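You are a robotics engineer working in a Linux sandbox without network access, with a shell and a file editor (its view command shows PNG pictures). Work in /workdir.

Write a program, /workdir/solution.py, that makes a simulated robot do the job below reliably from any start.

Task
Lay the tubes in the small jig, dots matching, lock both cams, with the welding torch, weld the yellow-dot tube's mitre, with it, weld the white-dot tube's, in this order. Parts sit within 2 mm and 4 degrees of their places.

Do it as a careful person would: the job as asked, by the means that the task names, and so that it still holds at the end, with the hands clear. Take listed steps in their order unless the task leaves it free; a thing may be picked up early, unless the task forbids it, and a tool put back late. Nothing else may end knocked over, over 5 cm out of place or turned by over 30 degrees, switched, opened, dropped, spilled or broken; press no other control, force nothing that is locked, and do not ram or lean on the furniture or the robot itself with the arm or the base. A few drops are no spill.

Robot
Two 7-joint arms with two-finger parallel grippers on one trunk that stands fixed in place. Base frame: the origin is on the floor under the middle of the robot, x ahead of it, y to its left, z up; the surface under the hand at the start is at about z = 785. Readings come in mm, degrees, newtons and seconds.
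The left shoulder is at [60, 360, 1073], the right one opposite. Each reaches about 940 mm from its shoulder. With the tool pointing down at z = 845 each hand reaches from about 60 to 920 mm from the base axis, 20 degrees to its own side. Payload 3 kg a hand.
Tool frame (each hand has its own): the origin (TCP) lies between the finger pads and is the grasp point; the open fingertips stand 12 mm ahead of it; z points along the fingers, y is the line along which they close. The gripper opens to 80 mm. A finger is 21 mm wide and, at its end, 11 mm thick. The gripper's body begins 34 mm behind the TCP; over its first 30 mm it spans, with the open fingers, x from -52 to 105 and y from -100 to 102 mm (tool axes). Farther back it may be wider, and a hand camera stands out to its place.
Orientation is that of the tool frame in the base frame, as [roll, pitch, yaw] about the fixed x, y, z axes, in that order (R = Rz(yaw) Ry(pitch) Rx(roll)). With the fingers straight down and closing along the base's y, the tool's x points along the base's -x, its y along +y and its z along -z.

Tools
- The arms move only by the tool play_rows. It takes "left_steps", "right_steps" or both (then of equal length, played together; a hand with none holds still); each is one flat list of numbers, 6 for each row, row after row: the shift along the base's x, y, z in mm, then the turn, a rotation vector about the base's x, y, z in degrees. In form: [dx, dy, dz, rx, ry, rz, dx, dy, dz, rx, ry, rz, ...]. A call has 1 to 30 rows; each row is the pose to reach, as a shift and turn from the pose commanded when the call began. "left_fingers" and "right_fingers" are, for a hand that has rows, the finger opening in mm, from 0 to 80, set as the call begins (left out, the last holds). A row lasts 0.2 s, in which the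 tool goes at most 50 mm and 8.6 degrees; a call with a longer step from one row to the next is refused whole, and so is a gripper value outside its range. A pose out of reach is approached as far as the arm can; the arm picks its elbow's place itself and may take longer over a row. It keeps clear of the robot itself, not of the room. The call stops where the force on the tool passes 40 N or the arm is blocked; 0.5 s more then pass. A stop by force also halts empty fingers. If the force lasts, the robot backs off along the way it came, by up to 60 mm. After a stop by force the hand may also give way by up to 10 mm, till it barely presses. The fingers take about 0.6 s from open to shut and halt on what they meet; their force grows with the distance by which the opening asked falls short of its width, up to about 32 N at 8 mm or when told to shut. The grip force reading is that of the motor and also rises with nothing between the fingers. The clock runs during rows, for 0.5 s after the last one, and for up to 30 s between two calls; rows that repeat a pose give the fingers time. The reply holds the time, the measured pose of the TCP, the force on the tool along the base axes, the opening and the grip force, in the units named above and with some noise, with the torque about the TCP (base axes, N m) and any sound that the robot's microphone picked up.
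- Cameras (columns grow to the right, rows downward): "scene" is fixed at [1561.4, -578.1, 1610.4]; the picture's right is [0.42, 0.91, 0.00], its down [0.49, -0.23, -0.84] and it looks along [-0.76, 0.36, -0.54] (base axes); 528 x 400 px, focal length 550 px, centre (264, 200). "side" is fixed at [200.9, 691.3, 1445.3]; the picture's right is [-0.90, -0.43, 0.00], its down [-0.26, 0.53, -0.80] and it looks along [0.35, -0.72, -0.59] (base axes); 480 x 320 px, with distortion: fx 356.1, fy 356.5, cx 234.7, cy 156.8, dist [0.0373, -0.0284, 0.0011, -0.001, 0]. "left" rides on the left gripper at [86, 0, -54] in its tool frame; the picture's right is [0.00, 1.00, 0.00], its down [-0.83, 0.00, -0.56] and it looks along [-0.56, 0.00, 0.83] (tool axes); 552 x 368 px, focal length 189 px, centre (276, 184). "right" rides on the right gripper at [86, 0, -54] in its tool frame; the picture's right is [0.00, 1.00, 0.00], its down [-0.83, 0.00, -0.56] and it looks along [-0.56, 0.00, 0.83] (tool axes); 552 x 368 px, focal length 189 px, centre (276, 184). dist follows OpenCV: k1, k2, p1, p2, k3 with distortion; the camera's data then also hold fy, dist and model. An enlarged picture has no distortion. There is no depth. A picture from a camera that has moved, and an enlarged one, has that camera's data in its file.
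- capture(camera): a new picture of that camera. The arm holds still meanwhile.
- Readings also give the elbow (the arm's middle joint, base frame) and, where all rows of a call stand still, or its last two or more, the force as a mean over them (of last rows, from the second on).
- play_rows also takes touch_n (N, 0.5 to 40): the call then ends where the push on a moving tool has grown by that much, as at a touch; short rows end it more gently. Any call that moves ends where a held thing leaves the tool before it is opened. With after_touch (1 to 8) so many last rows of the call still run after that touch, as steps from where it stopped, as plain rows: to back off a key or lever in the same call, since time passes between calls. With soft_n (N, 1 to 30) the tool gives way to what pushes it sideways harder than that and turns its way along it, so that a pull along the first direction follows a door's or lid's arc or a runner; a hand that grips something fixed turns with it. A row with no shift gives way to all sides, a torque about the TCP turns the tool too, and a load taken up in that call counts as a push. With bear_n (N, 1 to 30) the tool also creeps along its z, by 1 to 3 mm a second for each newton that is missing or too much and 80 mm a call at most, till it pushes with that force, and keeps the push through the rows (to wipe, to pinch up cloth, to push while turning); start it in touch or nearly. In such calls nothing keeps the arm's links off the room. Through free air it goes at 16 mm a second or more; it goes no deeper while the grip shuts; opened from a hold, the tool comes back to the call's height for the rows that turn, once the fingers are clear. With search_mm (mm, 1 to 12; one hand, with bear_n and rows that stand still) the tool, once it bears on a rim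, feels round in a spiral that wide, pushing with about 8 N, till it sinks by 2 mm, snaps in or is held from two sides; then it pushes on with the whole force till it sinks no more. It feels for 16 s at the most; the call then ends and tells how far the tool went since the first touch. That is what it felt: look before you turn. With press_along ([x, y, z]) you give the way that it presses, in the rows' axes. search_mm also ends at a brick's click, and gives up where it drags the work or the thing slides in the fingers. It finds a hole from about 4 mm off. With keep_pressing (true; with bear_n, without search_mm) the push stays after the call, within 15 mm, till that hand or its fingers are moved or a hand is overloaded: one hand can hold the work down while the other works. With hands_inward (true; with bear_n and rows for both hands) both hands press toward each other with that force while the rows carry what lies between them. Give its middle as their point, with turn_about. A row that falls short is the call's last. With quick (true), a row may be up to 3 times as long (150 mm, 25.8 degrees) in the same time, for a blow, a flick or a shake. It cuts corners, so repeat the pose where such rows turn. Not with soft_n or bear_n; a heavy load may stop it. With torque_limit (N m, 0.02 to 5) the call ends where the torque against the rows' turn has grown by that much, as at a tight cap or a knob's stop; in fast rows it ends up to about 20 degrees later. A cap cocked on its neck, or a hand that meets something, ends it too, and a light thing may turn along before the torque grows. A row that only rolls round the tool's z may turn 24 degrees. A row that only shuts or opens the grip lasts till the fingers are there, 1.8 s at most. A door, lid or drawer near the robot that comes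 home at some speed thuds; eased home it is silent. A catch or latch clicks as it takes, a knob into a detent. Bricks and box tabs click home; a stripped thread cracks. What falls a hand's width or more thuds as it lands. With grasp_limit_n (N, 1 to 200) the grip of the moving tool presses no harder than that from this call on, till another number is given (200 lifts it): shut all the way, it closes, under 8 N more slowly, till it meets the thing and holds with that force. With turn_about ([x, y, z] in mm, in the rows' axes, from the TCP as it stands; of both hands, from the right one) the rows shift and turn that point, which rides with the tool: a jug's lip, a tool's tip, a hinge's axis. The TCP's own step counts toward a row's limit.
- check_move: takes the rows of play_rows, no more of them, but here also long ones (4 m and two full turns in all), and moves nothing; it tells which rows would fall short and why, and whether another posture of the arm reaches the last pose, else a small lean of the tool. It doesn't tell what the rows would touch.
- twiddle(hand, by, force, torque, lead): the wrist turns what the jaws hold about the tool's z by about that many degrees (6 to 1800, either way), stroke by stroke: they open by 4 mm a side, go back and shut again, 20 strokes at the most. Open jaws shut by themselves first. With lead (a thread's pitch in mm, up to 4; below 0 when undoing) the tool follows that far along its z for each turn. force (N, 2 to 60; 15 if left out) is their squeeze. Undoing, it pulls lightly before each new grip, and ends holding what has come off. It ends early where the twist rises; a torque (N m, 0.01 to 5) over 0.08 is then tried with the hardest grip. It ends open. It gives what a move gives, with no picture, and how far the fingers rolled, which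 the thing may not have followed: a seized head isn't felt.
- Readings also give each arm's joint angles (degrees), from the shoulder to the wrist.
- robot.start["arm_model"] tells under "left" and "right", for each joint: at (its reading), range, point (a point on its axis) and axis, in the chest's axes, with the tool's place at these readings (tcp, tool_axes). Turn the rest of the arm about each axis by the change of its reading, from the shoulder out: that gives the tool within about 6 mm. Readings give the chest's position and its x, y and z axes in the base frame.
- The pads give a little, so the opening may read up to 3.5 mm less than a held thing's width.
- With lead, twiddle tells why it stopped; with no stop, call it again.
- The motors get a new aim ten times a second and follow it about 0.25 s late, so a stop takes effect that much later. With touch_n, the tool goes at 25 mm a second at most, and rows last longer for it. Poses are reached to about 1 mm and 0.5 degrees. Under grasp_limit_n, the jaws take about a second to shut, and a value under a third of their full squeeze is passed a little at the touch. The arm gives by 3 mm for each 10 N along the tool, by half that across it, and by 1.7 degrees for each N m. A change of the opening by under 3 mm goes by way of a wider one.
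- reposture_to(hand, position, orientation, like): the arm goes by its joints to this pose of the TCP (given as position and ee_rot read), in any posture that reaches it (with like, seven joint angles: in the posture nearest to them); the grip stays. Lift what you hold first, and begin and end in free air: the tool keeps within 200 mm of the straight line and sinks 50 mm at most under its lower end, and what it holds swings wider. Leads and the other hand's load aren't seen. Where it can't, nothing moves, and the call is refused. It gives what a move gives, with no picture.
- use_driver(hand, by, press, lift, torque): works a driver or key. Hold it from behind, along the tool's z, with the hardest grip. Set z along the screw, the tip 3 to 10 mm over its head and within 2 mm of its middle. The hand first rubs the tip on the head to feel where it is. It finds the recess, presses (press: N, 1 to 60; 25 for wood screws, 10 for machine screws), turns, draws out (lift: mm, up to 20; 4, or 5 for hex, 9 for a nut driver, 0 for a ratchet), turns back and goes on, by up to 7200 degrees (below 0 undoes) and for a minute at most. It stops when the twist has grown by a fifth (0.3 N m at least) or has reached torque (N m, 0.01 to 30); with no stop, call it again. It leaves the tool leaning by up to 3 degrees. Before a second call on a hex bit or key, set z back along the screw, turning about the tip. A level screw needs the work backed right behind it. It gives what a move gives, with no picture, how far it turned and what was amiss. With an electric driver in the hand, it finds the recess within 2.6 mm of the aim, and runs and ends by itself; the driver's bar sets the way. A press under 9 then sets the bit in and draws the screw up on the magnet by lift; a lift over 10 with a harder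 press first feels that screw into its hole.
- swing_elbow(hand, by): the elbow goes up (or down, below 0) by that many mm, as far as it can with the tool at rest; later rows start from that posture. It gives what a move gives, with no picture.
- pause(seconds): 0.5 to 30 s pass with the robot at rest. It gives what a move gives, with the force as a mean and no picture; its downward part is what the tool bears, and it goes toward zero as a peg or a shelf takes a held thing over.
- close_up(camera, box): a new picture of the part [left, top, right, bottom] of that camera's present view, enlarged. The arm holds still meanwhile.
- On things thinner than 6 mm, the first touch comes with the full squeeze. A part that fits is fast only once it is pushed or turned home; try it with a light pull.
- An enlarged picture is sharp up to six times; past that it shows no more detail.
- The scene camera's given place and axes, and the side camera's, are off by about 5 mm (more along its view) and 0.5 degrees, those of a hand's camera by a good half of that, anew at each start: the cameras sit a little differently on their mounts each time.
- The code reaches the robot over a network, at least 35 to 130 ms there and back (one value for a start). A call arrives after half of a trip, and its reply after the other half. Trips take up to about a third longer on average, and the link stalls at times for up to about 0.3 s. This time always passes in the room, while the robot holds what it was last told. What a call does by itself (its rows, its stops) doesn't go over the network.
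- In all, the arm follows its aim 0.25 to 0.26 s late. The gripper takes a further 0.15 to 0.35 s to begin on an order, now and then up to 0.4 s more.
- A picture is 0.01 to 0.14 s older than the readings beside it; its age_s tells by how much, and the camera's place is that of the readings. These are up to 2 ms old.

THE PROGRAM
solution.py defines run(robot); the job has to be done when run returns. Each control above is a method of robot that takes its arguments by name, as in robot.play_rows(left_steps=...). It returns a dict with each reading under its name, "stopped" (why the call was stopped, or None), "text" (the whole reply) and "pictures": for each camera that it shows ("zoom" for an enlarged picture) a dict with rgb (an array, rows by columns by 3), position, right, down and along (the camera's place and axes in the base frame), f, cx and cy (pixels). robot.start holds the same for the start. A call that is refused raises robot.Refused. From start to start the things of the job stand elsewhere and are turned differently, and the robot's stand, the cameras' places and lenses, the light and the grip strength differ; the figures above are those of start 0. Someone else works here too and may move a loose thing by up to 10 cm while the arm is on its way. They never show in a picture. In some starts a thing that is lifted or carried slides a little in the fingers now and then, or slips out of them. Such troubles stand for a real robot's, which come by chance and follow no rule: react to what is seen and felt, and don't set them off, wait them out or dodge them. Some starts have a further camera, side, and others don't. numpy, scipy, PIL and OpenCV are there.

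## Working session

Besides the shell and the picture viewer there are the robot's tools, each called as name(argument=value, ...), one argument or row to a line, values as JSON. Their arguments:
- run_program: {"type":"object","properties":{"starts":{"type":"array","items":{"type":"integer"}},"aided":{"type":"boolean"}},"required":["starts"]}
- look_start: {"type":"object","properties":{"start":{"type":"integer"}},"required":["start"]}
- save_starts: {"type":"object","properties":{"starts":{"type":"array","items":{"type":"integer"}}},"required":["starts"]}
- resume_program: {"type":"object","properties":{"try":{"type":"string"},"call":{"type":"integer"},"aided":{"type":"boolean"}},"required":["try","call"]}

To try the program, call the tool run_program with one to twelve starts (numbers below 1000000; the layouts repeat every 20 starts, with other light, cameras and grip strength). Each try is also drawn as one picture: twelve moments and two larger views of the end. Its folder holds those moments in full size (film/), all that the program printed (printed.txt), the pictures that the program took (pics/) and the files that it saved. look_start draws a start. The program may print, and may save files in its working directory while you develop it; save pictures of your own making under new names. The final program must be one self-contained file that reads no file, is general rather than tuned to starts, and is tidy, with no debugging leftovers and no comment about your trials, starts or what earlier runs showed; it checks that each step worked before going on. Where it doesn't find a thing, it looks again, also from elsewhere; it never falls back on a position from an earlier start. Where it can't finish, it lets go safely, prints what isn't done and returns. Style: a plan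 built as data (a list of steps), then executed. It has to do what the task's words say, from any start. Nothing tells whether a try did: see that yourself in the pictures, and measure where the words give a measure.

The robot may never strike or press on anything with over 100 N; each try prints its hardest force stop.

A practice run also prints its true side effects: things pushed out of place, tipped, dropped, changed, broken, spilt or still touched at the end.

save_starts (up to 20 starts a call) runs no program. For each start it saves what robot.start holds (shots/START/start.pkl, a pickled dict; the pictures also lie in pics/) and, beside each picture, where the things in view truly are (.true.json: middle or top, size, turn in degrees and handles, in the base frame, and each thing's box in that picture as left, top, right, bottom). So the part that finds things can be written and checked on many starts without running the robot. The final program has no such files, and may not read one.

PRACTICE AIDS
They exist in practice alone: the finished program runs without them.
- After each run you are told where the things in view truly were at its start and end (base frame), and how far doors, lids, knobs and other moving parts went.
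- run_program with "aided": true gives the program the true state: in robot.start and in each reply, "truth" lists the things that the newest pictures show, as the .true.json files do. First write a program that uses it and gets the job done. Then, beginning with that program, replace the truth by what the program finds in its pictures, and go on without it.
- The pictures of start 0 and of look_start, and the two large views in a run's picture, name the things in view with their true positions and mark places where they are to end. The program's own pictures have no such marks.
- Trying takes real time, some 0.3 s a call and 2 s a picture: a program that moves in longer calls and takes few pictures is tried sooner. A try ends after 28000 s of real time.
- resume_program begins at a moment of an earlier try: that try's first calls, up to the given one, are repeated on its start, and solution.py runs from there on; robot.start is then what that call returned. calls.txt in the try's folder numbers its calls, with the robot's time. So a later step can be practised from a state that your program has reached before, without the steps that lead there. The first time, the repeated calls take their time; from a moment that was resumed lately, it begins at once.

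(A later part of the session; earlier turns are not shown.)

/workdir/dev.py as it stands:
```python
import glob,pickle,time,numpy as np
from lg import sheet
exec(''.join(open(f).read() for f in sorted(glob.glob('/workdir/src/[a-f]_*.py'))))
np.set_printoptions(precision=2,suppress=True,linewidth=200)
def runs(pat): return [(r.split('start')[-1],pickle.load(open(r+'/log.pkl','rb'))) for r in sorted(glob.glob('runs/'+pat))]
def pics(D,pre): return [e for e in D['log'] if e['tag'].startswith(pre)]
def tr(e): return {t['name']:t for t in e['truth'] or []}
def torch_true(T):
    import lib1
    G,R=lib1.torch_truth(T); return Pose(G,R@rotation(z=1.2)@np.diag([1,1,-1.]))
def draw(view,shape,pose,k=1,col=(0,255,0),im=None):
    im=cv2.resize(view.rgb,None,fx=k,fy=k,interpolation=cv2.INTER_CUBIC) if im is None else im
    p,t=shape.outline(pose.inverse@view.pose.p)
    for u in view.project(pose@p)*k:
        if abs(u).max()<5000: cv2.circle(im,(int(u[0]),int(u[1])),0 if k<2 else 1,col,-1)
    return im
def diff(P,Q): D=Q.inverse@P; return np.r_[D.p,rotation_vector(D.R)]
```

View /workdir/v/m.png

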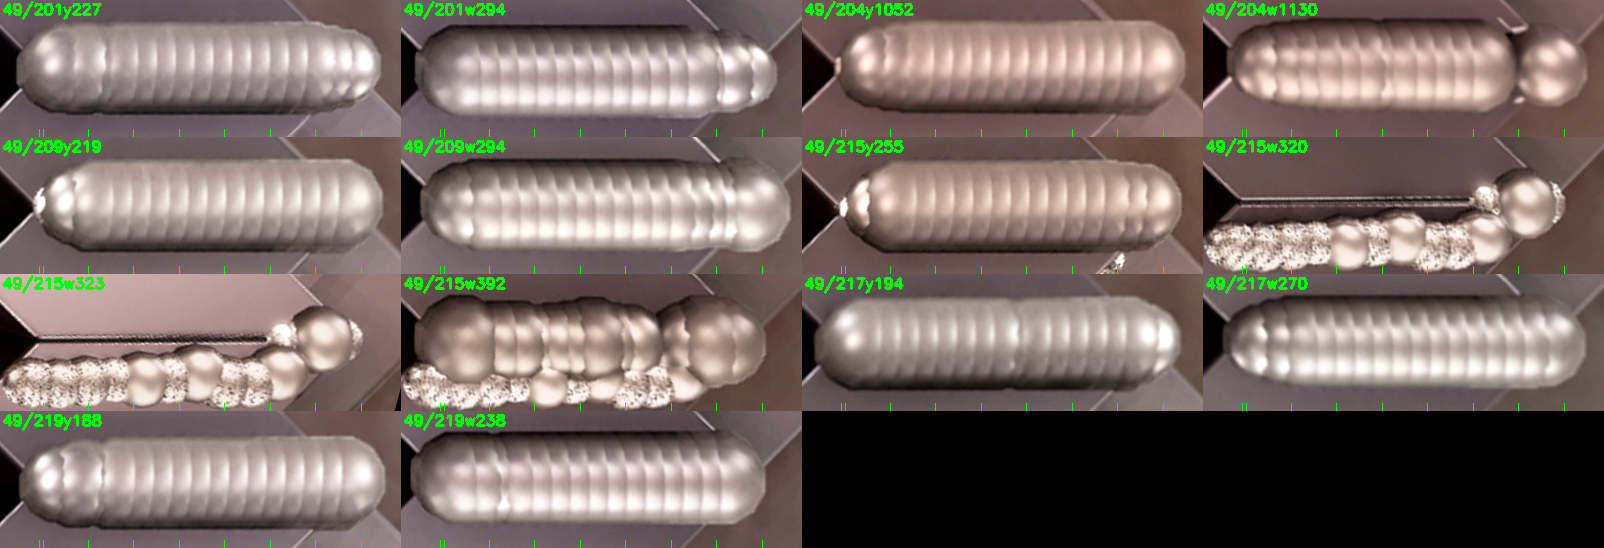

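```bash
cd /workdir; cat lw.py | head -30; python3 lw.py 049_start215 280 316 | cut -c1-330
```

```text
import sys,re
run,a,b=sys.argv[1],int(sys.argv[2]),int(sys.argv[3]); on=False
for l in open(f'runs/{run}/log.txt'):
    t=l.strip(); m=re.match(r'#(\d+)',t)
    if m: on=a<=int(m.group(1))<=b
    if on and not t.startswith('> track_torch') and not re.match(r'#\d+ pic',t):
        t=re.sub(r'(\.\d)0\b',r'\1',t); t=re.sub(r' +',' ',t)
        if '-q' not in sys.argv: t=re.sub(r' q \([^)]*\)','',t)
        print(t[:260])
< track_torch True tip in hand [265.47 -83.06 10.53] <[10.5 -0.3 -0.9] [ 4.3 1.2 -179.6]>
> better_stance:white
< better_stance:white [ 8.43 56.76 0.48]
#281 484.0 play (r 2 (760.0 -89.0 1127.8) F (0.5 -0.3 -7.8) T [ 0.03 -0.06 0.38] gap 34.8)
< track_torch True tip in hand [265.47 -83.03 10.64] <[10.5 -0.2 -0.9] [ 4.3 1.2 -179.6]>
> mean_torque
< mean_torque [ 0.02 -0.04 0.39]
< track_torch True tip in hand [265.48 -82.96 10.77] <[10.5 -0.2 -0.9] [ 4.3 1.2 -179.6]>
< hover:white True
> measure_tip
#292 496.2 play (l 14 (528.1 -26.0 1076.3) F (0.3 -0.2 -0.4) T [-0. 0.01 -0.02] gap 70.1)
#295 500.4 play (l 13 (657.2 64.4 1078.2) F (0.0 -1.0 0.4) T [-0.01 0.02 0.01] gap 70.1)
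< track_torch True tip in hand [265.5 -82.88 10.91] <[10.5 -0.2 -0.9] [ 4.3 1.2 -179.6]>
< measure_tip True tip in hand [266. -83.78 10.55] <[11.3 -0.3 -0.9] [ 3.5 1.4 -179.8]>
> weld_runs:white
#300 505.6 play (r 6 (770.3 -101.9 1100.3) F (0.6 -0.4 -6.3) T [ 0.04 -0.03 0.34] gap 34.8)
> face_torch
#301 507.2 play (l 5 (701.0 151.6 1083.0) F (0.1 0.2 -0.2) T [ 0.01 0.01 -0. ] gap 70.1)
#302 510.0 repo (l 0 (702.2 152.0 1083.5) F (0.2 0.0 0.0) T [-0. -0.02 -0. ] gap 70.1)
#303 512.6 play (l 10 (739.8 -53.9 1071.1) F (0.3 0.7 0.5) T [-0.02 -0.03 -0.02] gap 70.1)
< face_torch True
#304 515.3 play (l 11 (747.9 -103.5 1068.4) F (-0.1 0.8 0.2) T [-0. -0.02 0.03] gap 70.1)
> line_up:white
< track_torch True tip in hand [266.04 -83.67 10.44] <[11.3 -0.2 -0.9] [ 3.5 1.4 -179.7]>
#307 519.3 play (l 11 (746.1 -102.6 1059.3) F (0.3 0.7 0.0) T [ 0.03 0.02 -0.03] gap 70.1) (r 11 (770.7 -100.8 1090.8) F (-0.5 -1.0 -5.9) T [ 0.03 -0.03 0.36] gap 34.8)
< track_torch True tip in hand [266.05 -83.63 10.41] <[11.3 -0.2 -0.9] [ 3.5 1.4 -179.7]>
< line_up:white True
> weld_run:white
#310 527.0 play (l 30 (725.8 -78.6 1058.9) F (-1.0 0.5 0.6) T [-0.01 0.07 0.01] gap 70.1) (r 30 (746.9 -77.4 1089.6) F (-0.5 -0.6 -6.4) T [ 0.04 -0.02 0.34] gap 35.0) !! heard: click
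< weld_run:white None
> line_up:white
< track_torch False tip in hand [267.87 -82.92 4.39] <[12.8 0.1 -1. ] [ 0. 1.2 -179.6]>
< line_up:white False
#313 529.2 play (l 2 (728.1 -77.2 1056.7) F (0.3 0.1 -0.2) T [-0.03 -0.03 -0.01] gap 70.1)
> back_away
#314 532.6 play (l 14 (681.8 177.7 1073.1) F (-0.3 0.5 -0.2) T [-0.02 -0.01 -0.01] gap 70.1)
#315 533.5 play (l 2 (681.8 177.5 1073.1) F (-0.5 -0.6 0.5) T [ 0.02 -0.03 -0.04] gap 70.1)
#316 536.5 repo (l 0 (682.3 178.2 1073.2) F (0.0 0.2 -0.1) T [ 0.01 -0.02 0.04] gap 70.1)
< back_away None
```

```bash
cd /workdir; python3 t51.py '049*' | cut -c1-200
```

```text
049 201 y 30 start [1.16 0.45 1.67] end [35.32  0.41  0.95]  hand shift err [ 0.02  0.3  -0.5 ] turn [ 0.01 -0.1  -0.1 ]
049 201 w 30 start [0.66 0.31 2.1 ] end [33.79  1.22  0.86]  hand shift err [ 0.1   0.22 -0.9 ] turn [ 0.1  -0.19  0.07]
049 204 y 30 start [0.72 0.06 1.97] end [34.84  0.54  1.48]  hand shift err [ 0.53 -0.11 -0.3 ] turn [ 0.1  -0.07  0.07]
049 204 w 30 start [1.11 0.51 2.25] end [33.97  1.64  3.54]  hand shift err [0.21 0.23 1.4 ] turn [ 0.04 -0.2  -0.  ]
049 209 y 30 start [0.5  0.58 2.09] end [34.59  0.02  0.9 ]  hand shift err [-0.33  0.55 -1.  ] turn [ 0.03 -0.09 -0.1 ]
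049 209 w 30 start [ 0.33 -0.1   1.42] end [32.66  0.12  2.72]  hand shift err [ 0.55 -0.83  1.3 ] turn [ 0.07 -0.09  0.09]
049 215 y 30 start [ 0.84 -0.44  1.01] end [34.57 -0.19  1.21]  hand shift err [0.44 0.09 0.2 ] turn [0. 0. 0.]
049 215 w 30 start [0.87 0.54 1.72] end [34.77  0.16  1.25]  hand shift err [-0.19  0.04 -0.6 ] turn [-0.01  0.1  -0.1 ]
049 215 w 4 start [ 4.64 -0.47  1.35] end [5.59 0.44 1.41]  hand shift err [ 23.11 -22.16   0.2 ] turn [ 0.01 -0.1   0.1 ]
049 217 y 30 start [ 1.05 -0.29  1.91] end [35.48  0.87  1.43]  hand shift err [ 0.77 -0.45  0.  ] turn [ 0.03 -0.2  -0.1 ]
049 217 w 30 start [0.25 0.31 0.95] end [33.49  1.24  1.35]  hand shift err [0.75 0.57 0.4 ] turn [0. 0. 0.]
049 219 y 30 start [1.53 0.22 1.26] end [34.98 -0.02  1.17]  hand shift err [-0.05 -0.13 -0.1 ] turn [ 0.07  0.01 -0.03]
049 219 w 30 start [ 1.33 -0.36  1.52] end [34.16 -0.11  1.42]  hand shift err [ 0.53 -0.35 -0.1 ] turn [-0.   0.  -0.1]
-1 [-1.    0.97  0.1   1.65 34.96  0.27  1.19] [0.   0.33 0.37 0.4  0.34 0.37 0.22]
1 [ 1.    1.31  0.11  1.62 29.77  0.67  1.79] [0.   1.41 0.38 0.41 9.89 0.63 0.89]
```

```bash
cd /workdir; python3 lw.py 049_start215 202 400 | grep -E "track_torch|measure_tip|weld_run|mean_torque \[|click" | cut -c1-250
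```

```text
< track_torch False tip in hand [264.26 -91.29 7.16] <[11.9 -0.5 -0.8] [ -0. 1.8 178.6]>
< track_torch True tip in hand [264.29 -91.15 7.54] <[11.9 -0.5 -0.8] [ -0. 1.9 178.7]>
< mean_torque [ 0.05 -0.03 0.3 ]
< track_torch True tip in hand [264.32 -91.06 7.69] <[11.9 -0.5 -0.8] [ -0.1 1.9 178.7]>
> measure_tip
< track_torch True tip in hand [264.34 -90.98 7.86] <[11.9 -0.5 -0.7] [ -0.1 2. 178.7]>
< measure_tip True tip in hand [265.01 -84. 13.98] <[10.5 -0.3 -0.7] [ 4.4 1.9 -179.8]>
> weld_runs:yellow
< track_torch True tip in hand [265.05 -83.9 13.75] <[10.5 -0.3 -0.7] [ 4.4 1.8 -179.8]>
< track_torch True tip in hand [265.08 -83.85 13.59] <[10.5 -0.3 -0.7] [ 4.4 1.8 -179.8]>
> weld_run:yellow
#235 425.8 play (l 30 (663.7 -74.3 1039.8) F (-0.2 -0.6 0.3) T [-0. 0.03 0.02] gap 70.5) (r 30 (693.0 -70.5 1065.4) F (-0.5 -0.5 -6.3) T [0.06 0.01 0.23] gap 34.8) !! heard: click
< weld_run:yellow None
< track_torch True tip in hand [265.14 -83.71 13.16] <[10.5 -0.3 -0.7] [ 4.3 1.7 -179.8]>
< track_torch True tip in hand [265.17 -83.66 12.89] <[10.5 -0.3 -0.8] [ 4.3 1.6 -179.8]>
< track_torch True tip in hand [265.19 -83.63 12.74] <[10.5 -0.3 -0.8] [ 4.3 1.6 -179.7]>
< track_torch True tip in hand [265.21 -83.59 12.53] <[10.5 -0.3 -0.8] [ 4.3 1.6 -179.7]>
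> weld_run:yellow
#247 442.2 play (l 13 (661.4 -76.2 1039.3) F (0.2 -0.1 0.1) T [ 0.01 0.02 -0.03] gap 70.1) (r 13 (690.4 -72.8 1065.7) F (0.1 0.0 -5.5) T [ 0.07 -0.03 0.23] gap 34.8) !! heard: click
< weld_run:yellow None
< weld_runs:yellow True
< track_torch True tip in hand [265.35 -83.36 11.04] <[10.5 -0.3 -0.9] [ 4.3 1.3 -179.7]>
< track_torch True tip in hand [265.4 -83.24 10.69] <[10.5 -0.3 -0.9] [ 4.3 1.2 -179.7]>
< mean_torque [ 0.03 -0.01 0.34]
< track_torch True tip in hand [265.43 -83.19 10.51] <[10.5 -0.3 -0.9] [ 4.3 1.1 -179.7]>
< track_torch True tip in hand [265.43 -83.16 10.55] <[10.5 -0.3 -0.9] [ 4.3 1.2 -179.7]>
< mean_torque [ 0.03 -0.02 0.39]
< track_torch True tip in hand [265.47 -83.06 10.53] <[10.5 -0.3 -0.9] [ 4.3 1.2 -179.6]>
< track_torch True tip in hand [265.47 -83.03 10.64] <[10.5 -0.2 -0.9] [ 4.3 1.2 -179.6]>
< mean_torque [ 0.02 -0.04 0.39]
< track_torch True tip in hand [265.48 -82.96 10.77] <[10.5 -0.2 -0.9] [ 4.3 1.2 -179.6]>
> measure_tip
< track_torch True tip in hand [265.5 -82.88 10.91] <[10.5 -0.2 -0.9] [ 4.3 1.2 -179.6]>
< measure_tip True tip in hand [266. -83.78 10.55] <[11.3 -0.3 -0.9] [ 3.5 1.4 -179.8]>
> weld_runs:white
< track_torch True tip in hand [266.04 -83.67 10.44] <[11.3 -0.2 -0.9] [ 3.5 1.4 -179.7]>
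< track_torch True tip in hand [266.05 -83.63 10.41] <[11.3 -0.2 -0.9] [ 3.5 1.4 -179.7]>
> weld_run:white
#310 527.0 play (l 30 (725.8 -78.6 1058.9) F (-1.0 0.5 0.6) T [-0.01 0.07 0.01] gap 70.1) (r 30 (746.9 -77.4 1089.6) F (-0.5 -0.6 -6.4) T [ 0.04 -0.02 0.34] gap 35.0) !! heard: click
< weld_run:white None
< track_torch False tip in hand [267.87 -82.92 4.39] <[12.8 0.1 -1. ] [ 0. 1.2 -179.6]>
< weld_runs:white True
< track_torch True tip in hand [267.89 -82.85 4.25] <[12.8 0.2 -1. ] [ 0. 1.2 -179.6]>
< track_torch True tip in hand [267.9 -82.83 4.24] <[12.8 0.2 -1. ] [ 0. 1.2 -179.6]>
< mean_torque [-0.01 0. 0.33]
< track_torch True tip in hand [267.9 -82.81 4.23] <[12.8 0.2 -1. ] [ 0. 1.2 -179.6]>
< track_torch False tip in hand [275.25 -79.57 2.02] <[19.2 0.5 -1.1] [ 0. 0.7 -179. ]>
< mean_torque [ 0.01 -0.03 0.33]
< track_torch True tip in hand [275.25 -79.58 2.04] <[19.2 0.5 -1.1] [ 0. 0.7 -179. ]>
< track_torch True tip in hand [275.25 -79.59 2.03] <[19.2 0.5 -1.1] [ 0. 0.7 -179. ]>
< mean_torque [-0.02 -0.04 0.35]
< track_torch True tip in hand [275.25 -79.58 2.07] <[19.2 0.5 -1.1] [ 0. 0.7 -179. ]>
> measure_tip
< track_torch True tip in hand [275.25 -79.57 2.08] <[19.2 0.5 -1.1] [ 0. 0.7 -179. ]>
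< measure_tip True tip in hand [273.52 -78.06 7.61] <[17.1 0.6 -0.9] [ 0. 1.9 -178.6]>
> weld_runs:white
< track_torch True tip in hand [273.53 -78.04 7.59] <[17.1 0.6 -0.9] [ 0. 1.9 -178.6]>
< track_torch True tip in hand [273.54 -77.99 7.62] <[17.1 0.6 -0.9] [ 0. 1.9 -178.6]>
> weld_run:white
#378 610.7 play (l 4 (745.4 -97.7 1058.0) F (0.1 -0.8 -0.1) T [-0. -0.06 -0.03] gap 70.3) (r 4 (772.2 -97.1 1094.2) F (0.0 -0.4 -6.5) T [-0. -0.01 0.27] gap 34.8) !! heard: click
< weld_run:white None
< track_torch True tip in hand [273.53 -78.02 7.67] <[17.1 0.6 -0.9] [ 0. 1.9 -178.6]>
< track_torch True tip in hand [273.53 -78.03 7.66] <[17.1 0.6 -0.9] [ 0. 1.9 -178.6]>
> weld_run:white
#384 620.5 play (l 22 (725.5 -78.7 1057.7) F (0.1 -0.2 0.4) T [-0.01 0.02 0.02] gap 70.3) (r 22 (751.8 -78.0 1093.7) F (0.1 -0.3 -6.8) T [ 0.02 -0.02 0.29] gap 34.8) !! heard: click
< weld_run:white None
< weld_runs:white True
```

```bash
cd /workdir; cat src/e_torch.py; sed -n 305,313p runs/049_start215/calls.txt | cut -c1-300
```

```text
# ---------------------------------------------------------------- the torch

class Rods:
    """Round bodies, each a chain of (x, y, radius) in the plane z = 0, with rims that show as edges."""

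    def __init__(self, chains, rims=(), spacing=3.0):
        rows = []
        for chain in chains:
            for start, end in zip(np.array(chain[:-1]), np.array(chain[1:])):
                length = norm(end[:2] - start[:2])
                count = max(1, round(length / spacing))
                rows += [np.r_[start + (end - start) * (k + 0.5) / count, (end - start) / length]
                         for k in range(count)]
        x, y, self.radii, dx, dy, self.tapers = np.array(rows).T
        self.centres, self.axes = np.c_[x, y, 0 * x], np.c_[dx, dy, 0 * x]
        rows = []
        for (x, y, radius), facing in rims:
            axis = np.r_[facing, 0.0]
            for angle in range(0, 360, 20):
                spoke = rotation(*(unit(axis) * angle))[:, 2]
                rows.append(([x, y, 0] + radius * spoke, np.cross(unit(axis), spoke), spoke, axis))
        self.rims = np.moveaxis(np.array(rows), 1, 0)

    def outline(self, eye):
        """Points and directions of the silhouette and the rims as they show from `eye`."""
        sight = eye - self.centres
        side = np.cross(self.axes, sight)
        offside = np.linalg.norm(side, axis=1, keepdims=True)
        toward = np.cross(side, self.axes) / offside
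        lean = np.clip((self.radii + self.tapers * (sight * self.axes).sum(1))[:, None] / offside, -1, 1)
        normals = [lean * toward + sign * np.sqrt(1 - lean ** 2) * side / offside for sign in (1, -1)]
        points, tangents, spokes, ends = self.rims
        sight = unit(eye - points)
        shown = np.maximum((sight * spokes).sum(1), (sight * ends).sum(1)) > 0.1
        return (np.vstack([self.centres + n * self.radii[:, None] for n in normals] + [points[shown]]),
                np.vstack([self.axes + n * self.tapers[:, None] for n in normals] + [tangents[shown]]))


# The torch's frame: the origin is the handle's middle, x points to the cable, y to the trigger.
BEND = 50.0
NOZZLE_AXIS = rotation(z=-BEND) @ [-1.0, 0.0, 0.0]
WIRE_TIP = np.array([-254.6, 84.7, 0.0])
HANDLE_RADIUS = 18.5
SCREW = np.array([-59.7, 0.0, -HANDLE_RADIUS])
SCREW_RADIUS = 2.3


def on_nozzle(behind_tip, radius):
    return (*(WIRE_TIP - behind_tip * NOZZLE_AXIS)[:2], radius)


HANDLE_RODS = [[(-85, 0, 10.5), (-76, 0, 16), (-45, 0, 18), (-25, 0, 16.3), (45, 0, 16.6), (62, 0, 18)],
               [(-62, 26, 4.3), (-16, 26, 4.3)], [(-97, 0, 9.3), (-85, 0, 9.3)]]
HANDLE_RIMS = [((-97, 0, 9.3), (-1, 0)), ((-85, 0, 9.5), (1e-3, 0)), ((-14, 26, 3.5), (1, 0))]
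NECK_ROD = ([(-98, 0, 6.8)]
            + [(-166 - 38 * np.sin(a), 38 - 38 * np.cos(a), 6.8) for a in np.radians(np.arange(0, 51, 10))]
            + [on_nozzle(70, 6.8)])
NOZZLE_ROD = [on_nozzle(63, 9.5), on_nozzle(26.8, 9.5), on_nozzle(10.8, 7)]
NOZZLE_RIMS = [(on_nozzle(10.8, 7), NOZZLE_AXIS[:2]), (on_nozzle(64.3, 9.5), 1e-3 * NOZZLE_AXIS[:2])]
HANDLE = Rods(HANDLE_RODS, HANDLE_RIMS)
TORCH = Rods(HANDLE_RODS + [NECK_ROD, NOZZLE_ROD], HANDLE_RIMS + NOZZLE_RIMS)
SWAN_NECK = Rods([NECK_ROD[1:], NOZZLE_ROD], NOZZLE_RIMS)
NOZZLE = Rods([NOZZLE_ROD], NOZZLE_RIMS, spacing=1.5)
TRIGGER_MIDDLE = np.array([-40.0, 25.0, 0.0])


def search_torch(views, centre, half_x, half_y):
    """Pose and match of the torch lying on the table, found by way of its red trigger."""
    step = 2.0
    grid = plane_grid([centre[0], centre[1], TABLE_Z + HANDLE_RADIUS], half_x, half_y, step)
    red = sum(tint(view.sample(view.rgb, grid), 'red') for view in views)
    red = np.maximum(cv2.GaussianBlur(red, (0, 0), 1) - cv2.GaussianBlur(red, (0, 0), 6) - 8, 0)
    coarse, fine = ([Edges(view, blur) for view in views] for blur in (1.8, 1.0))
    found = []
    for index in peaks(cv2.GaussianBlur(red, (0, 0), 6), 8, 15):
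        turns = [Pose(grid[index], rotation(z=yaw) @ rotation(x=side)) @ Pose(-TRIGGER_MIDDLE)
                 for yaw in range(0, 360, 3) for side in (0, 180)]
        for pose in sorted(turns, key=lambda pose: -match(coarse, TORCH, pose))[:2]:
            found.append(fit(coarse, TORCH, pose, (7, 4, 0, 0, 0, 3), rounds=6))
    found = [fit(fine, TORCH, pose, (3, 1.5, 0, 2, 0.3, 1)) for pose, _ in best(found, 3)]
    return max(found, key=lambda item: item[1], default=(None, 0.0))


def sight_nozzle(views, pose, grip):
    """The held torch's pose near `pose`, having turned about the point `grip`; None if its nozzle doesn't show."""
    coarse, medium, fine = ([Edges(view, blur) for view in views] for blur in (6.0, 3.0, 1.5))
    spread = np.array([2.5, 0, 0, 2, 1.5, 1.2])
    guesses = [pose @ Pose(grip, rotation(y=twist)) @ Pose(-grip) for twist in (0, -4, 4)]
    found = [fit(coarse, SWAN_NECK, guess, spread, grip) for guess in guesses]
    found = [fit(medium, SWAN_NECK, guess, 0.4 * spread, grip) for guess, _ in found]
    pose, _ = fit(fine, NOZZLE, best(found, 1)[0][0], 0.15 * spread, grip)
    return pose if min(match([edges], NOZZLE, pose) for edges in fine) > 0.3 else None


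def find_screw(view):
    """Where the bright screw head on the held torch's dark handle is, from its place and size; or None."""
    grey = view.rgb.mean(2).astype(np.float32)
    shade, found = np.log(grey + 10), []
    for radius in (6.5, 8, 10, 12.5, 15.5, 19):
        blobs = cv2.GaussianBlur(shade, (0, 0), 0.5 * radius) - cv2.GaussianBlur(shade, (0, 0), radius)
        for row, column in np.add(peaks(blobs[40:290, 230:322], 3, 15), [40, 230]):
            reach = int(1.7 * radius)
            dy, dx = np.mgrid[-reach:reach + 1, -reach:reach + 1]
            patch, spread = grey[row + dy, column + dx], np.hypot(dx, dy) / radius
            ring = patch[(spread > 1.35) & (spread < 1.7)]
            dark, bright = np.median(ring), np.median(patch[spread < 0.7])
            cover = np.clip(2 * (patch - dark) / max(bright - dark, 1) - 0.5, 0, 1) * (spread < 1.5)
            if bright < 1.2 * np.percentile(ring, 95) + 5:
                continue
            offsets = np.c_[dx.ravel(), dy.ravel()]
            moments = np.cov(offsets.T, aweights=cover.ravel() + 1e-9, ddof=0)
            across, down = 2 * np.sqrt(np.diag(moments))
            if 0.5 < down / across < 1.3 and cover.sum() > 0.93 * np.pi * across * down:
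                pixel = np.average(offsets, 0, cover.ravel()) + [column + 0.5, row + 0.5]
                ray = view.rays(pixel)
                depth = SCREW_RADIUS * view.f / (across - 0.6) / (ray @ view.pose.R[:, 2])
                found.append((np.log(bright / (dark + 5)) - abs(np.log(across / radius)), view.pose.p + depth * ray))
    return max(found, key=lambda item: item[0], default=(0, None))[1]
305 516.4 s pause
306 516.5 s capture
307 519.3 s play_rows
308 520.3 s pause
309 520.4 s capture
310 527.0 s play_rows
311 528.1 s pause
312 528.2 s capture
313 529.2 s play_rows
```

```bash
cd /workdir; python3 lw.py 049_start204 200 470 -q | grep -vE "^> |^< (hover|back|face)" | cut -c1-210 | head -150
```

```text
#200 348.3 play (l 4 (732.5 105.1 832.3) F (-0.3 -0.6 0.3) T [-0.01 -0.03 0.03] gap 30.1 q (-3 52 32 82 -31 54 -54))
#201 350.1 play (l 6 (735.3 105.5 905.0) F (-0.6 -0.8 -0.7) T [ 0.06 -0.02 -0.02] gap 30.1 q (-4 46 34 81 -28 60 -56))
= cam_angle (90.0 0.62)
< lock:white None
#204 353.3 play (l 7 (663.8 -30.8 929.3) F (-0.1 0.1 0.0) T [-0.01 0.02 0.03] gap 30.1 q (-11 45 48 97 -14 38 -55))
= sight_part <[665.1 -87.3 807.1] [0. 0. 1.4]>
< is_seated:red True
= sight_part <[597. -29. 807.1] [ 0. 0. -90.8]>
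< is_seated:yellow True
= sight_part <[732.9 -29.7 807.1] [ 0. 0. -89.1]>
< is_seated:white True
< stray_parts ()
#207 360.0 play (l 23 (540.4 443.9 1054.7) F (-0.6 -0.3 0.8) T [-0.01 0. -0. ] gap 30.1 q (-49 -11 38 131 8 58 -16))
< check_parts None
< take_torch None
< take_torch None
< track_torch False tip in hand [241.42 -86.19 117.1 ] <[11.5 -0.1 8.9] [ -0.1 25.2 179.7]>
< better_stance:yellow [12. 44. 2.]
#210 363.6 play (r 9 (730.8 -187.7 1085.6) F (-0.6 0.1 -7.3) T [0.19 0.14 0.01] gap 34.8 q (-29 45 36 82 63 88 -72))
< track_torch False tip in hand [241.03 -86.18 117.92] <[11.4 -0.1 8.9] [ -0.1 25.4 179.7]>
< mean_torque [0.16 0.16 0.01]
< track_torch False tip in hand [239.89 -86.01 120.55] <[11.4 -0.1 9.2] [ -0.1 26. 179.7]>
< better_stance:yellow [13.79 45.39 -1.03]
#221 373.8 play (r 3 (729.3 -173.9 1093.0) F (0.1 0.4 -7.8) T [0.13 0.14 0.03] gap 34.8 q (-27 47 36 78 60 90 -72))
< track_torch False tip in hand [239.8 -86.03 120.75] <[11.4 -0.1 9.2] [ -0.1 26. 179.7]>
< mean_torque [0.15 0.14 0.02]
< track_torch False tip in hand [239.87 -86.01 120.55] <[11.4 -0.1 9.2] [ -0.1 26. 179.7]>
< better_stance:yellow [15.43 47.05 -4.04]
#232 383.9 play (r 3 (727.2 -158.8 1099.8) F (-0.9 -0.1 -6.8) T [0.17 0.12 0. ] gap 34.8 q (-24 48 36 74 56 92 -70))
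< track_torch False tip in hand [240.44 -86. 119.31] <[11.4 -0.1 9. ] [ -0.1 25.7 179.7]>
< mean_torque [0.16 0.14 0.01]
< track_torch False tip in hand [241.5 -85.94 117.05] <[11.5 -0.1 8.8] [ -0.1 25.2 179.7]>
< better_stance:yellow [16.51 49.89 -7. ]
#243 394.1 play (r 3 (716.4 -142.5 1109.1) F (-0.9 0.1 -6.1) T [0.18 0.16 0.03] gap 34.8 q (-23 46 36 74 55 93 -72))
< track_torch False tip in hand [242.92 -85.86 113.93] <[11.5 -0.1 8.5] [ -0.1 24.5 179.7]>
< mean_torque [0.16 0.15 0.01]
< track_torch False tip in hand [242.43 -85.73 115.2 ] <[11.5 -0.1 8.7] [ -0.1 24.8 179.8]>
< better_stance:yellow [17. 62.59 -7. ]
#254 404.6 play (r 5 (659.7 -157.2 1126.5) F (-0.3 0.2 -7.5) T [0.12 0.14 0.06] gap 34.8 q (-31 34 39 92 58 92 -89))
< track_torch False tip in hand [243.12 -85.74 113.58] <[11.6 -0.1 8.5] [ -0.1 24.4 179.8]>
< mean_torque [0.13 0.15 0.04]
< track_torch False tip in hand [242.27 -85.55 115.68] <[11.5 -0.1 8.7] [ -0.1 24.9 179.8]>
< better_stance:yellow [17. 74. -7.]
#265 415.2 play (r 5 (610.6 -171.2 1128.4) F (-0.1 0.2 -5.9) T [0.15 0.14 0.13] gap 34.8 q (-37 23 41 105 61 92 -106))
< track_torch False tip in hand [242.01 -85.57 116.25] <[11.5 -0.1 8.8] [ -0.1 25. 179.8]>
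< mean_torque [0.11 0.13 0.08]
< track_torch False tip in hand [243.04 -85.5 113.99] <[11.6 -0.1 8.6] [ -0.1 24.5 179.8]>
< better_stance:yellow [17. 74. -7.]
#276 425.2 play (r 2 (610.5 -170.8 1128.4) F (0.4 -0.3 -6.5) T [0.09 0.16 0.09] gap 34.8 q (-37 23 41 105 61 92 -106))
< track_torch False tip in hand [243.42 -85.49 113.18] <[11.6 -0.1 8.5] [ -0.1 24.3 179.8]>
< mean_torque [0.11 0.13 0.09]
< track_torch False tip in hand [242.88 -85.44 114.45] <[11.6 -0.1 8.6] [ -0.1 24.6 179.8]>
< better_stance:yellow [17. 74. -7.]
#287 435.1 play (r 2 (609.5 -170.5 1128.7) F (0.3 -0.6 -7.3) T [0.07 0.16 0.08] gap 34.8 q (-37 23 41 105 61 92 -106))
< track_torch False tip in hand [242.95 -85.44 114.29] <[11.6 -0.1 8.6] [ -0.1 24.6 179.8]>
< mean_torque [0.11 0.15 0.11]
< track_torch False tip in hand [242.93 -85.43 114.36] <[11.6 -0.1 8.6] [ -0.1 24.6 179.8]>
< take_torch None
< track_torch False tip in hand [242.87 -85.42 114.49] <[11.6 -0.1 8.6] [ -0.1 24.6 179.8]>
< better_stance:yellow [12. 44. 2.]
#300 448.3 play (r 12 (731.1 -183.7 1085.5) F (-1.4 0.0 -6.7) T [ 0.16 0.12 -0.04] gap 34.8 q (-28 45 36 83 64 87 -73))
< track_torch False tip in hand [240.71 -85.24 119.48] <[11.5 -0. 9.1] [ -0.1 25.7 179.9]>
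< mean_torque [ 0.17 0.13 -0.01]
< track_torch False tip in hand [241.88 -85.24 116.88] <[11.5 -0. 8.8] [ -0.1 25.1 179.9]>
< better_stance:yellow [13.79 45.39 -1.03]
#311 458.5 play (r 3 (731.3 -170.2 1092.9) F (-0.1 -0.4 -7.7) T [ 0.19 0.16 -0.03] gap 34.8 q (-26 47 35 77 60 90 -71))
< track_torch False tip in hand [242.19 -85.26 116.2 ] <[11.6 -0. 8.8] [ -0.1 25. 179.9]>
< mean_torque [ 0.17 0.15 -0. ]
< track_torch False tip in hand [242.52 -85.27 115.47] <[11.6 -0. 8.7] [ -0.1 24.8 179.9]>
< better_stance:yellow [15.39 47.14 -4.04]
#322 468.8 play (r 3 (726.4 -153.5 1100.8) F (0.2 -0.1 -6.6) T [0.16 0.15 0.01] gap 34.8 q (-23 47 35 75 57 92 -71))
< track_torch False tip in hand [242.63 -85.26 115.2 ] <[11.6 -0. 8.7] [ -0.1 24.8 179.9]>
< mean_torque [0.17 0.15 0. ]
< track_torch False tip in hand [242.55 -85.24 115.41] <[11.6 -0. 8.7] [ -0.1 24.8 179.9]>
< better_stance:yellow [16.47 49.97 -7. ]
#333 479.0 play (r 3 (716.9 -142.2 1109.9) F (0.7 -0.8 -7.6) T [ 0.19 0.15 -0. ] gap 34.8 q (-22 47 36 73 55 93 -72))
< track_torch False tip in hand [242.62 -85.27 115.23] <[11.6 -0. 8.7] [ -0.1 24.8 179.9]>
< mean_torque [0.17 0.13 0.01]
< track_torch False tip in hand [242.62 -85.25 115.19] <[11.6 -0. 8.7] [ -0.1 24.7 179.9]>
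< better_stance:yellow [17. 62.59 -7. ]
#344 489.7 play (r 6 (661.6 -154.4 1125.7) F (0.0 -0.2 -7.2) T [0.15 0.16 0.02] gap 34.8 q (-30 34 39 91 58 92 -90))
< track_torch False tip in hand [244.63 -85.31 110.44] <[11.7 -0.1 8.2] [ -0.1 23.7 179.9]>
< mean_torque [0.14 0.14 0.05]
< track_torch False tip in hand [244.84 -85.26 109.98] <[11.7 -0. 8.2] [ -0.1 23.6 179.9]>
< better_stance:yellow [17. 74. -7.]
#355 500.4 play (r 5 (609.7 -166.3 1129.3) F (-0.9 0.5 -7.1) T [0.09 0.12 0.05] gap 34.8 q (-37 23 41 105 62 92 -106))
< track_torch False tip in hand [243.92 -85.25 112.09] <[11.6 -0. 8.4] [ -0.1 24.1 179.9]>
< mean_torque [0.1 0.14 0.07]
< track_torch False tip in hand [242.69 -85.16 114.99] <[11.5 -0. 8.6] [ -0. 24.7 179.9]>
< better_stance:yellow [17. 74. -7.]
#366 510.4 play (r 2 (610.4 -171.7 1128.9) F (0.2 0.9 -7.6) T [0.1 0.13 0.09] gap 34.8 q (-37 23 40 105 62 93 -106))
< track_torch False tip in hand [242.68 -85.16 114.99] <[11.5 -0. 8.6] [ -0. 24.7 179.9]>
< mean_torque [0.09 0.14 0.08]
< track_torch False tip in hand [243.84 -85.14 112.37] <[11.6 -0. 8.4] [ -0. 24.1 179.9]>
< better_stance:yellow [17. 74. -7.]
#377 520.3 play (r 2 (610.0 -169.7 1128.5) F (-1.3 -1.1 -7.7) T [0.12 0.16 0.06] gap 34.8 q (-37 23 40 105 62 92 -106))
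< track_torch False tip in hand [243.96 -85.12 112.13] <[11.6 -0. 8.4] [ -0. 24.1 179.9]>
< mean_torque [0.12 0.16 0.09]
< track_torch False tip in hand [244.35 -85.1 111.23] <[11.6 -0. 8.3] [ -0. 23.9 179.9]>
#388 530.3 play (l 2 (540.4 440.2 1054.9) F (-0.5 0.9 -0.2) T [-0.03 0.03 0. ] gap 30.1 q (-49 -12 38 131 8 57 -15))
#389 535.3 play (r 22 (688.4 -287.0 1051.6) F (0.0 1.1 -6.6) T [0.25 0.06 0.11] gap 34.8 q (-29 48 28 73 47 107 -53))
#390 540.3 play (r 22 (693.2 -288.2 1005.1) F (-0.4 0.5 -5.9) T [0.26 0.2 0.09] gap 34.8 q (-21 29 20 92 30 77 -53))
#391 544.8 play (r 20 (689.2 -288.9 891.5) F (0.2 0.5 -7.3) T [0.05 0.07 0.07] gap 34.8 q (0 27 7 108 -4 44 -24))
#392 549.5 play (r 19 (691.1 -287.2 807.3) F (1.3 0.1 -2.8) T [-0.07 0.05 0.01] gap 34.7 q (0 37 6 107 -5 36 -24)) !! stopped in row 19 (right hand): the force on the tool changed by as much as was asked; the c
#393 551.3 play (r 4 (691.3 -287.0 807.3) F (0.2 0.7 -0.7) T [-0.04 -0.01 0.01] gap 59.7 q (0 37 6 106 -6 37 -23))
#394 553.5 play (r 8 (690.7 -285.5 905.3) F (-0.6 0.0 0.2) T [ 0.03 -0.01 0.01] gap 59.7 q (0 26 7 107 -4 46 -24))
< put_torch_back None
#395 554.4 play (l 2 (540.6 439.9 1054.7) F (0.1 -0.5 -1.0) T [-0.01 -0.03 -0.03] gap 30.1 q (-49 -11 38 131 8 58 -16))
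#396 556.8 play (r 9 (652.0 -312.0 1138.8) F (0.1 0.0 0.8) T [0.01 0.02 0.02] gap 59.7 q (1 13 5 89 -4 88 -13))
= search_torch (<[ 684.8 -298.6 803.5] [-172.6 0.8 34.8]> 0.55)
< find_torch <[ 684.8 -298.6 803.5] [-172.6 0.8 34.8]>
#399 562.4 play (r 11 (693.3 -292.0 855.5) F (-0.3 -0.1 0.2) T [0. 0.01 0.01] gap 59.7 q (0 31 6 107 -5 41 -25))
#402 564.8 play (r 2 (692.8 -289.3 836.8) F (-0.5 -0.8 0.8) T [-0.01 0. 0.01] gap 59.7 q (0 33 6 107 -5 38 -26))
#403 566.8 play (r 7 (693.8 -291.1 801.8) F (0.2 0.4 0.3) T [-0.02 0.01 0.03] gap 59.7 q (0 38 6 106 -5 36 -25))
#404 568.5 play (r 4 (693.8 -291.0 801.8) F (-0.1 0.4 0.3) T [-0.01 -0.01 -0.02] gap 35.6 q (0 38 6 106 -5 36 -25))
#405 575.1 play (r 30 (693.6 -289.1 1010.8) F (0.2 0.6 -7.2) T [0.22 0.14 0.04] gap 35.3 q (-23 32 22 88 32 82 -56))
#406 581.7 play (r 30 (692.7 -290.4 1131.3) F (0.6 0.3 -7.4) T [ 0.13 0.06 -0.12] gap 35.2 q (-38 39 34 84 60 101 -71))
< pick_torch None
< take_torch None
< track_torch False tip in hand [261.74 -85.96 -61.91] <[13.6 -0.1 -6.8] [ 0.1 -12.5 179.7]>
< better_stance:yellow [12. 44. 2.]
#409 587.4 play (r 19 (712.3 -8.3 1104.0) F (0.7 -1.2 -7.4) T [ 0.1 0.09 -0.16] gap 35.2 q (-16 44 41 84 69 72 -73))
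< track_torch True tip in hand [261.7 -86.08 -61.93] <[13.6 -0.1 -6.8] [ 0.1 -12.5 179.7]>
< mean_torque [ 0.09 0.09 -0.12]
< track_torch True tip in hand [261.69 -85.89 -62.22] <[13.6 -0.1 -6.9] [ 0.1 -12.6 179.8]>
< better_stance:yellow [16.15 47.22 -5.03]
#420 597.9 play (r 5 (679.5 24.0 1104.1) F (0.5 -1.3 -8.7) T [ 0.13 0.05 -0.08] gap 35.1 q (-12 44 40 82 62 76 -72))
#421 599.9 play (l 7 (612.1 302.6 1117.7) F (0.5 -0.3 -0.1) T [ 0.01 -0.01 -0.02] gap 0.0 q (-41 0 47 112 0 68 5))
#422 602.9 repo (l 0 (613.3 304.1 1117.3) F (-0.1 -0.2 -0.6) T [ 0.01 -0.04 0.01] gap 0.0 q (-24 5 8 129 94 89 -92))
#423 605.5 play (l 10 (683.1 105.1 1128.9) F (-0.3 0.9 0.0) T [-0.03 0.02 0.03] gap 0.0 q (-9 14 19 116 108 67 -92))
#424 608.7 play (l 13 (698.4 64.4 1136.4) F (-1.4 6.4 -0.5) T [0.01 0.01 0.02] gap 0.0 q (-5 17 21 110 110 63 -92))
#425 612.3 play (l 15 (611.3 305.4 1119.7) F (-0.6 0.3 -0.4) T [-0. 0.01 -0.03] gap 0.0 q (-23 5 6 129 94 90 -91))
#426 613.3 play (l 2 (611.4 305.2 1119.7) F (-0.1 0.8 0.5) T [ 0.07 -0.02 0.02] gap 0.0 q (-23 5 6 129 94 90 -91))
#427 616.3 repo (l 0 (612.0 305.3 1119.5) F (-0.1 -0.2 0.8) T [-0.02 -0.01 -0.02] gap 0.0 q (-9 0 14 112 0 68 -54))
< track_torch False tip in hand [262.07 -87.45 -55.9 ] <[13.2 -0.2 -6.2] [ 0.1 -11.3 179.4]>
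< square_torch None
< track_torch True tip in hand [262.05 -87.48 -55.93] <[13.2 -0.2 -6.2] [ 0.1 -11.3 179.4]>
< mean_torque [ 0.1 0.05 -0.11]
< track_torch True tip in hand [262.03 -87.46 -56.05] <[13.2 -0.2 -6.2] [ 0.1 -11.3 179.4]>
< better_stance:yellow [17. 71.6 -7. ]
#440 628.9 play (r 9 (570.2 -3.6 1128.8) F (0.1 -2.0 -8.1) T [ 0.12 0.02 -0.01] gap 35.1 q (-25 21 47 109 71 76 -103))
#441 630.6 play (l 6 (487.7 273.7 1136.7) F (0.8 -0.2 0.0) T [-0.02 0.01 0.05] gap 0.0 q (-5 -22 15 131 6 70 -53))
#442 633.5 repo (l 0 (489.3 273.1 1135.5) F (0.2 0.5 0.0) T [-0. 0.02 0.04] gap 0.0 q (-2 -16 -14 152 93 89 -118))
#443 636.2 play (l 11 (557.5 75.0 1160.7) F (-0.5 -0.3 0.3) T [ 0.02 -0.01 0.03] gap 0.0 q (12 -6 2 138 119 70 -120))
#444 639.5 play (l 13 (574.5 33.4 1166.0) F (-0.9 7.1 1.3) T [-0.01 0.01 0.04] gap 0.0 q (15 -2 5 132 122 66 -120))
#445 642.8 play (l 14 (489.1 274.1 1135.2) F (-0.7 -0.7 0.3) T [-0.01 0.01 -0. ] gap 0.0 q (-2 -15 -14 152 93 90 -118))
#446 643.8 play (l 2 (489.2 274.0 1135.2) F (-0.4 0.8 -0.4) T [0.02 0.06 0.02] gap 0.0 q (-2 -15 -14 152 93 90 -118))
#447 646.8 repo (l 0 (489.0 273.9 1135.0) F (-0.4 -0.8 0.5) T [ 0. 0.04 -0.03] gap 0.0 q (10 -21 0 131 0 69 -48))
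< track_torch False tip in hand [262.08 -88.04 -51.51] <[12.7 -0.3 -5.8] [ 0.1 -10.4 179.3]>
< square_torch None
```

View /workdir/runs/049_start204/film.png

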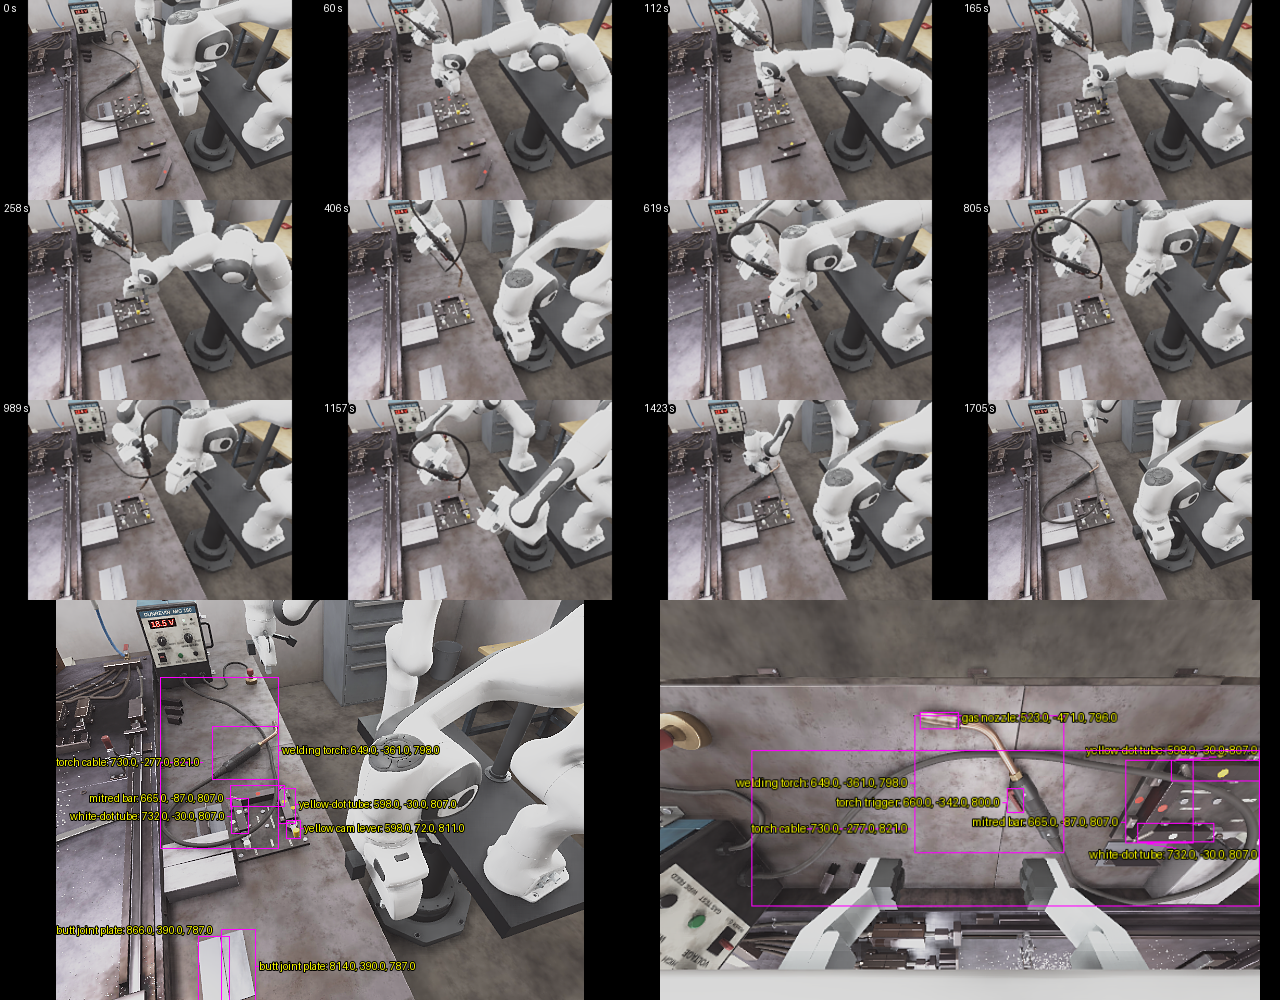

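```bash
cd /workdir; ls runs/049_start204/film | head -30; python3 - <<'E'
import cv2,glob,numpy as np
a=sorted(glob.glob('runs/049_start204/film/*'))[:12]; b=sorted(glob.glob('runs/049_start209/film/*'))[:12]
def g(p):
    im=cv2.imread(p); h,w=im.shape[:2]; return cv2.resize(im[0:int(h*.8),int(w*.1):int(w*.65)],(400,440))
rows=[np.hstack([g(a[i]) for i in (1,4,5,6)]),np.hstack([g(a[i]) for i in (7,8,9,10)]),np.hstack([g(b[i]) for i in (1,5,8,10)])]
cv2.imwrite('v/m.png',np.vstack(rows))
E
```

```text
00_0s.png
01_60s.png
02_112s.png
03_165s.png
04_258s.png
05_406s.png
06_619s.png
07_805s.png
08_989s.png
09_1157s.png
10_1423s.png
11_1705s.png
```

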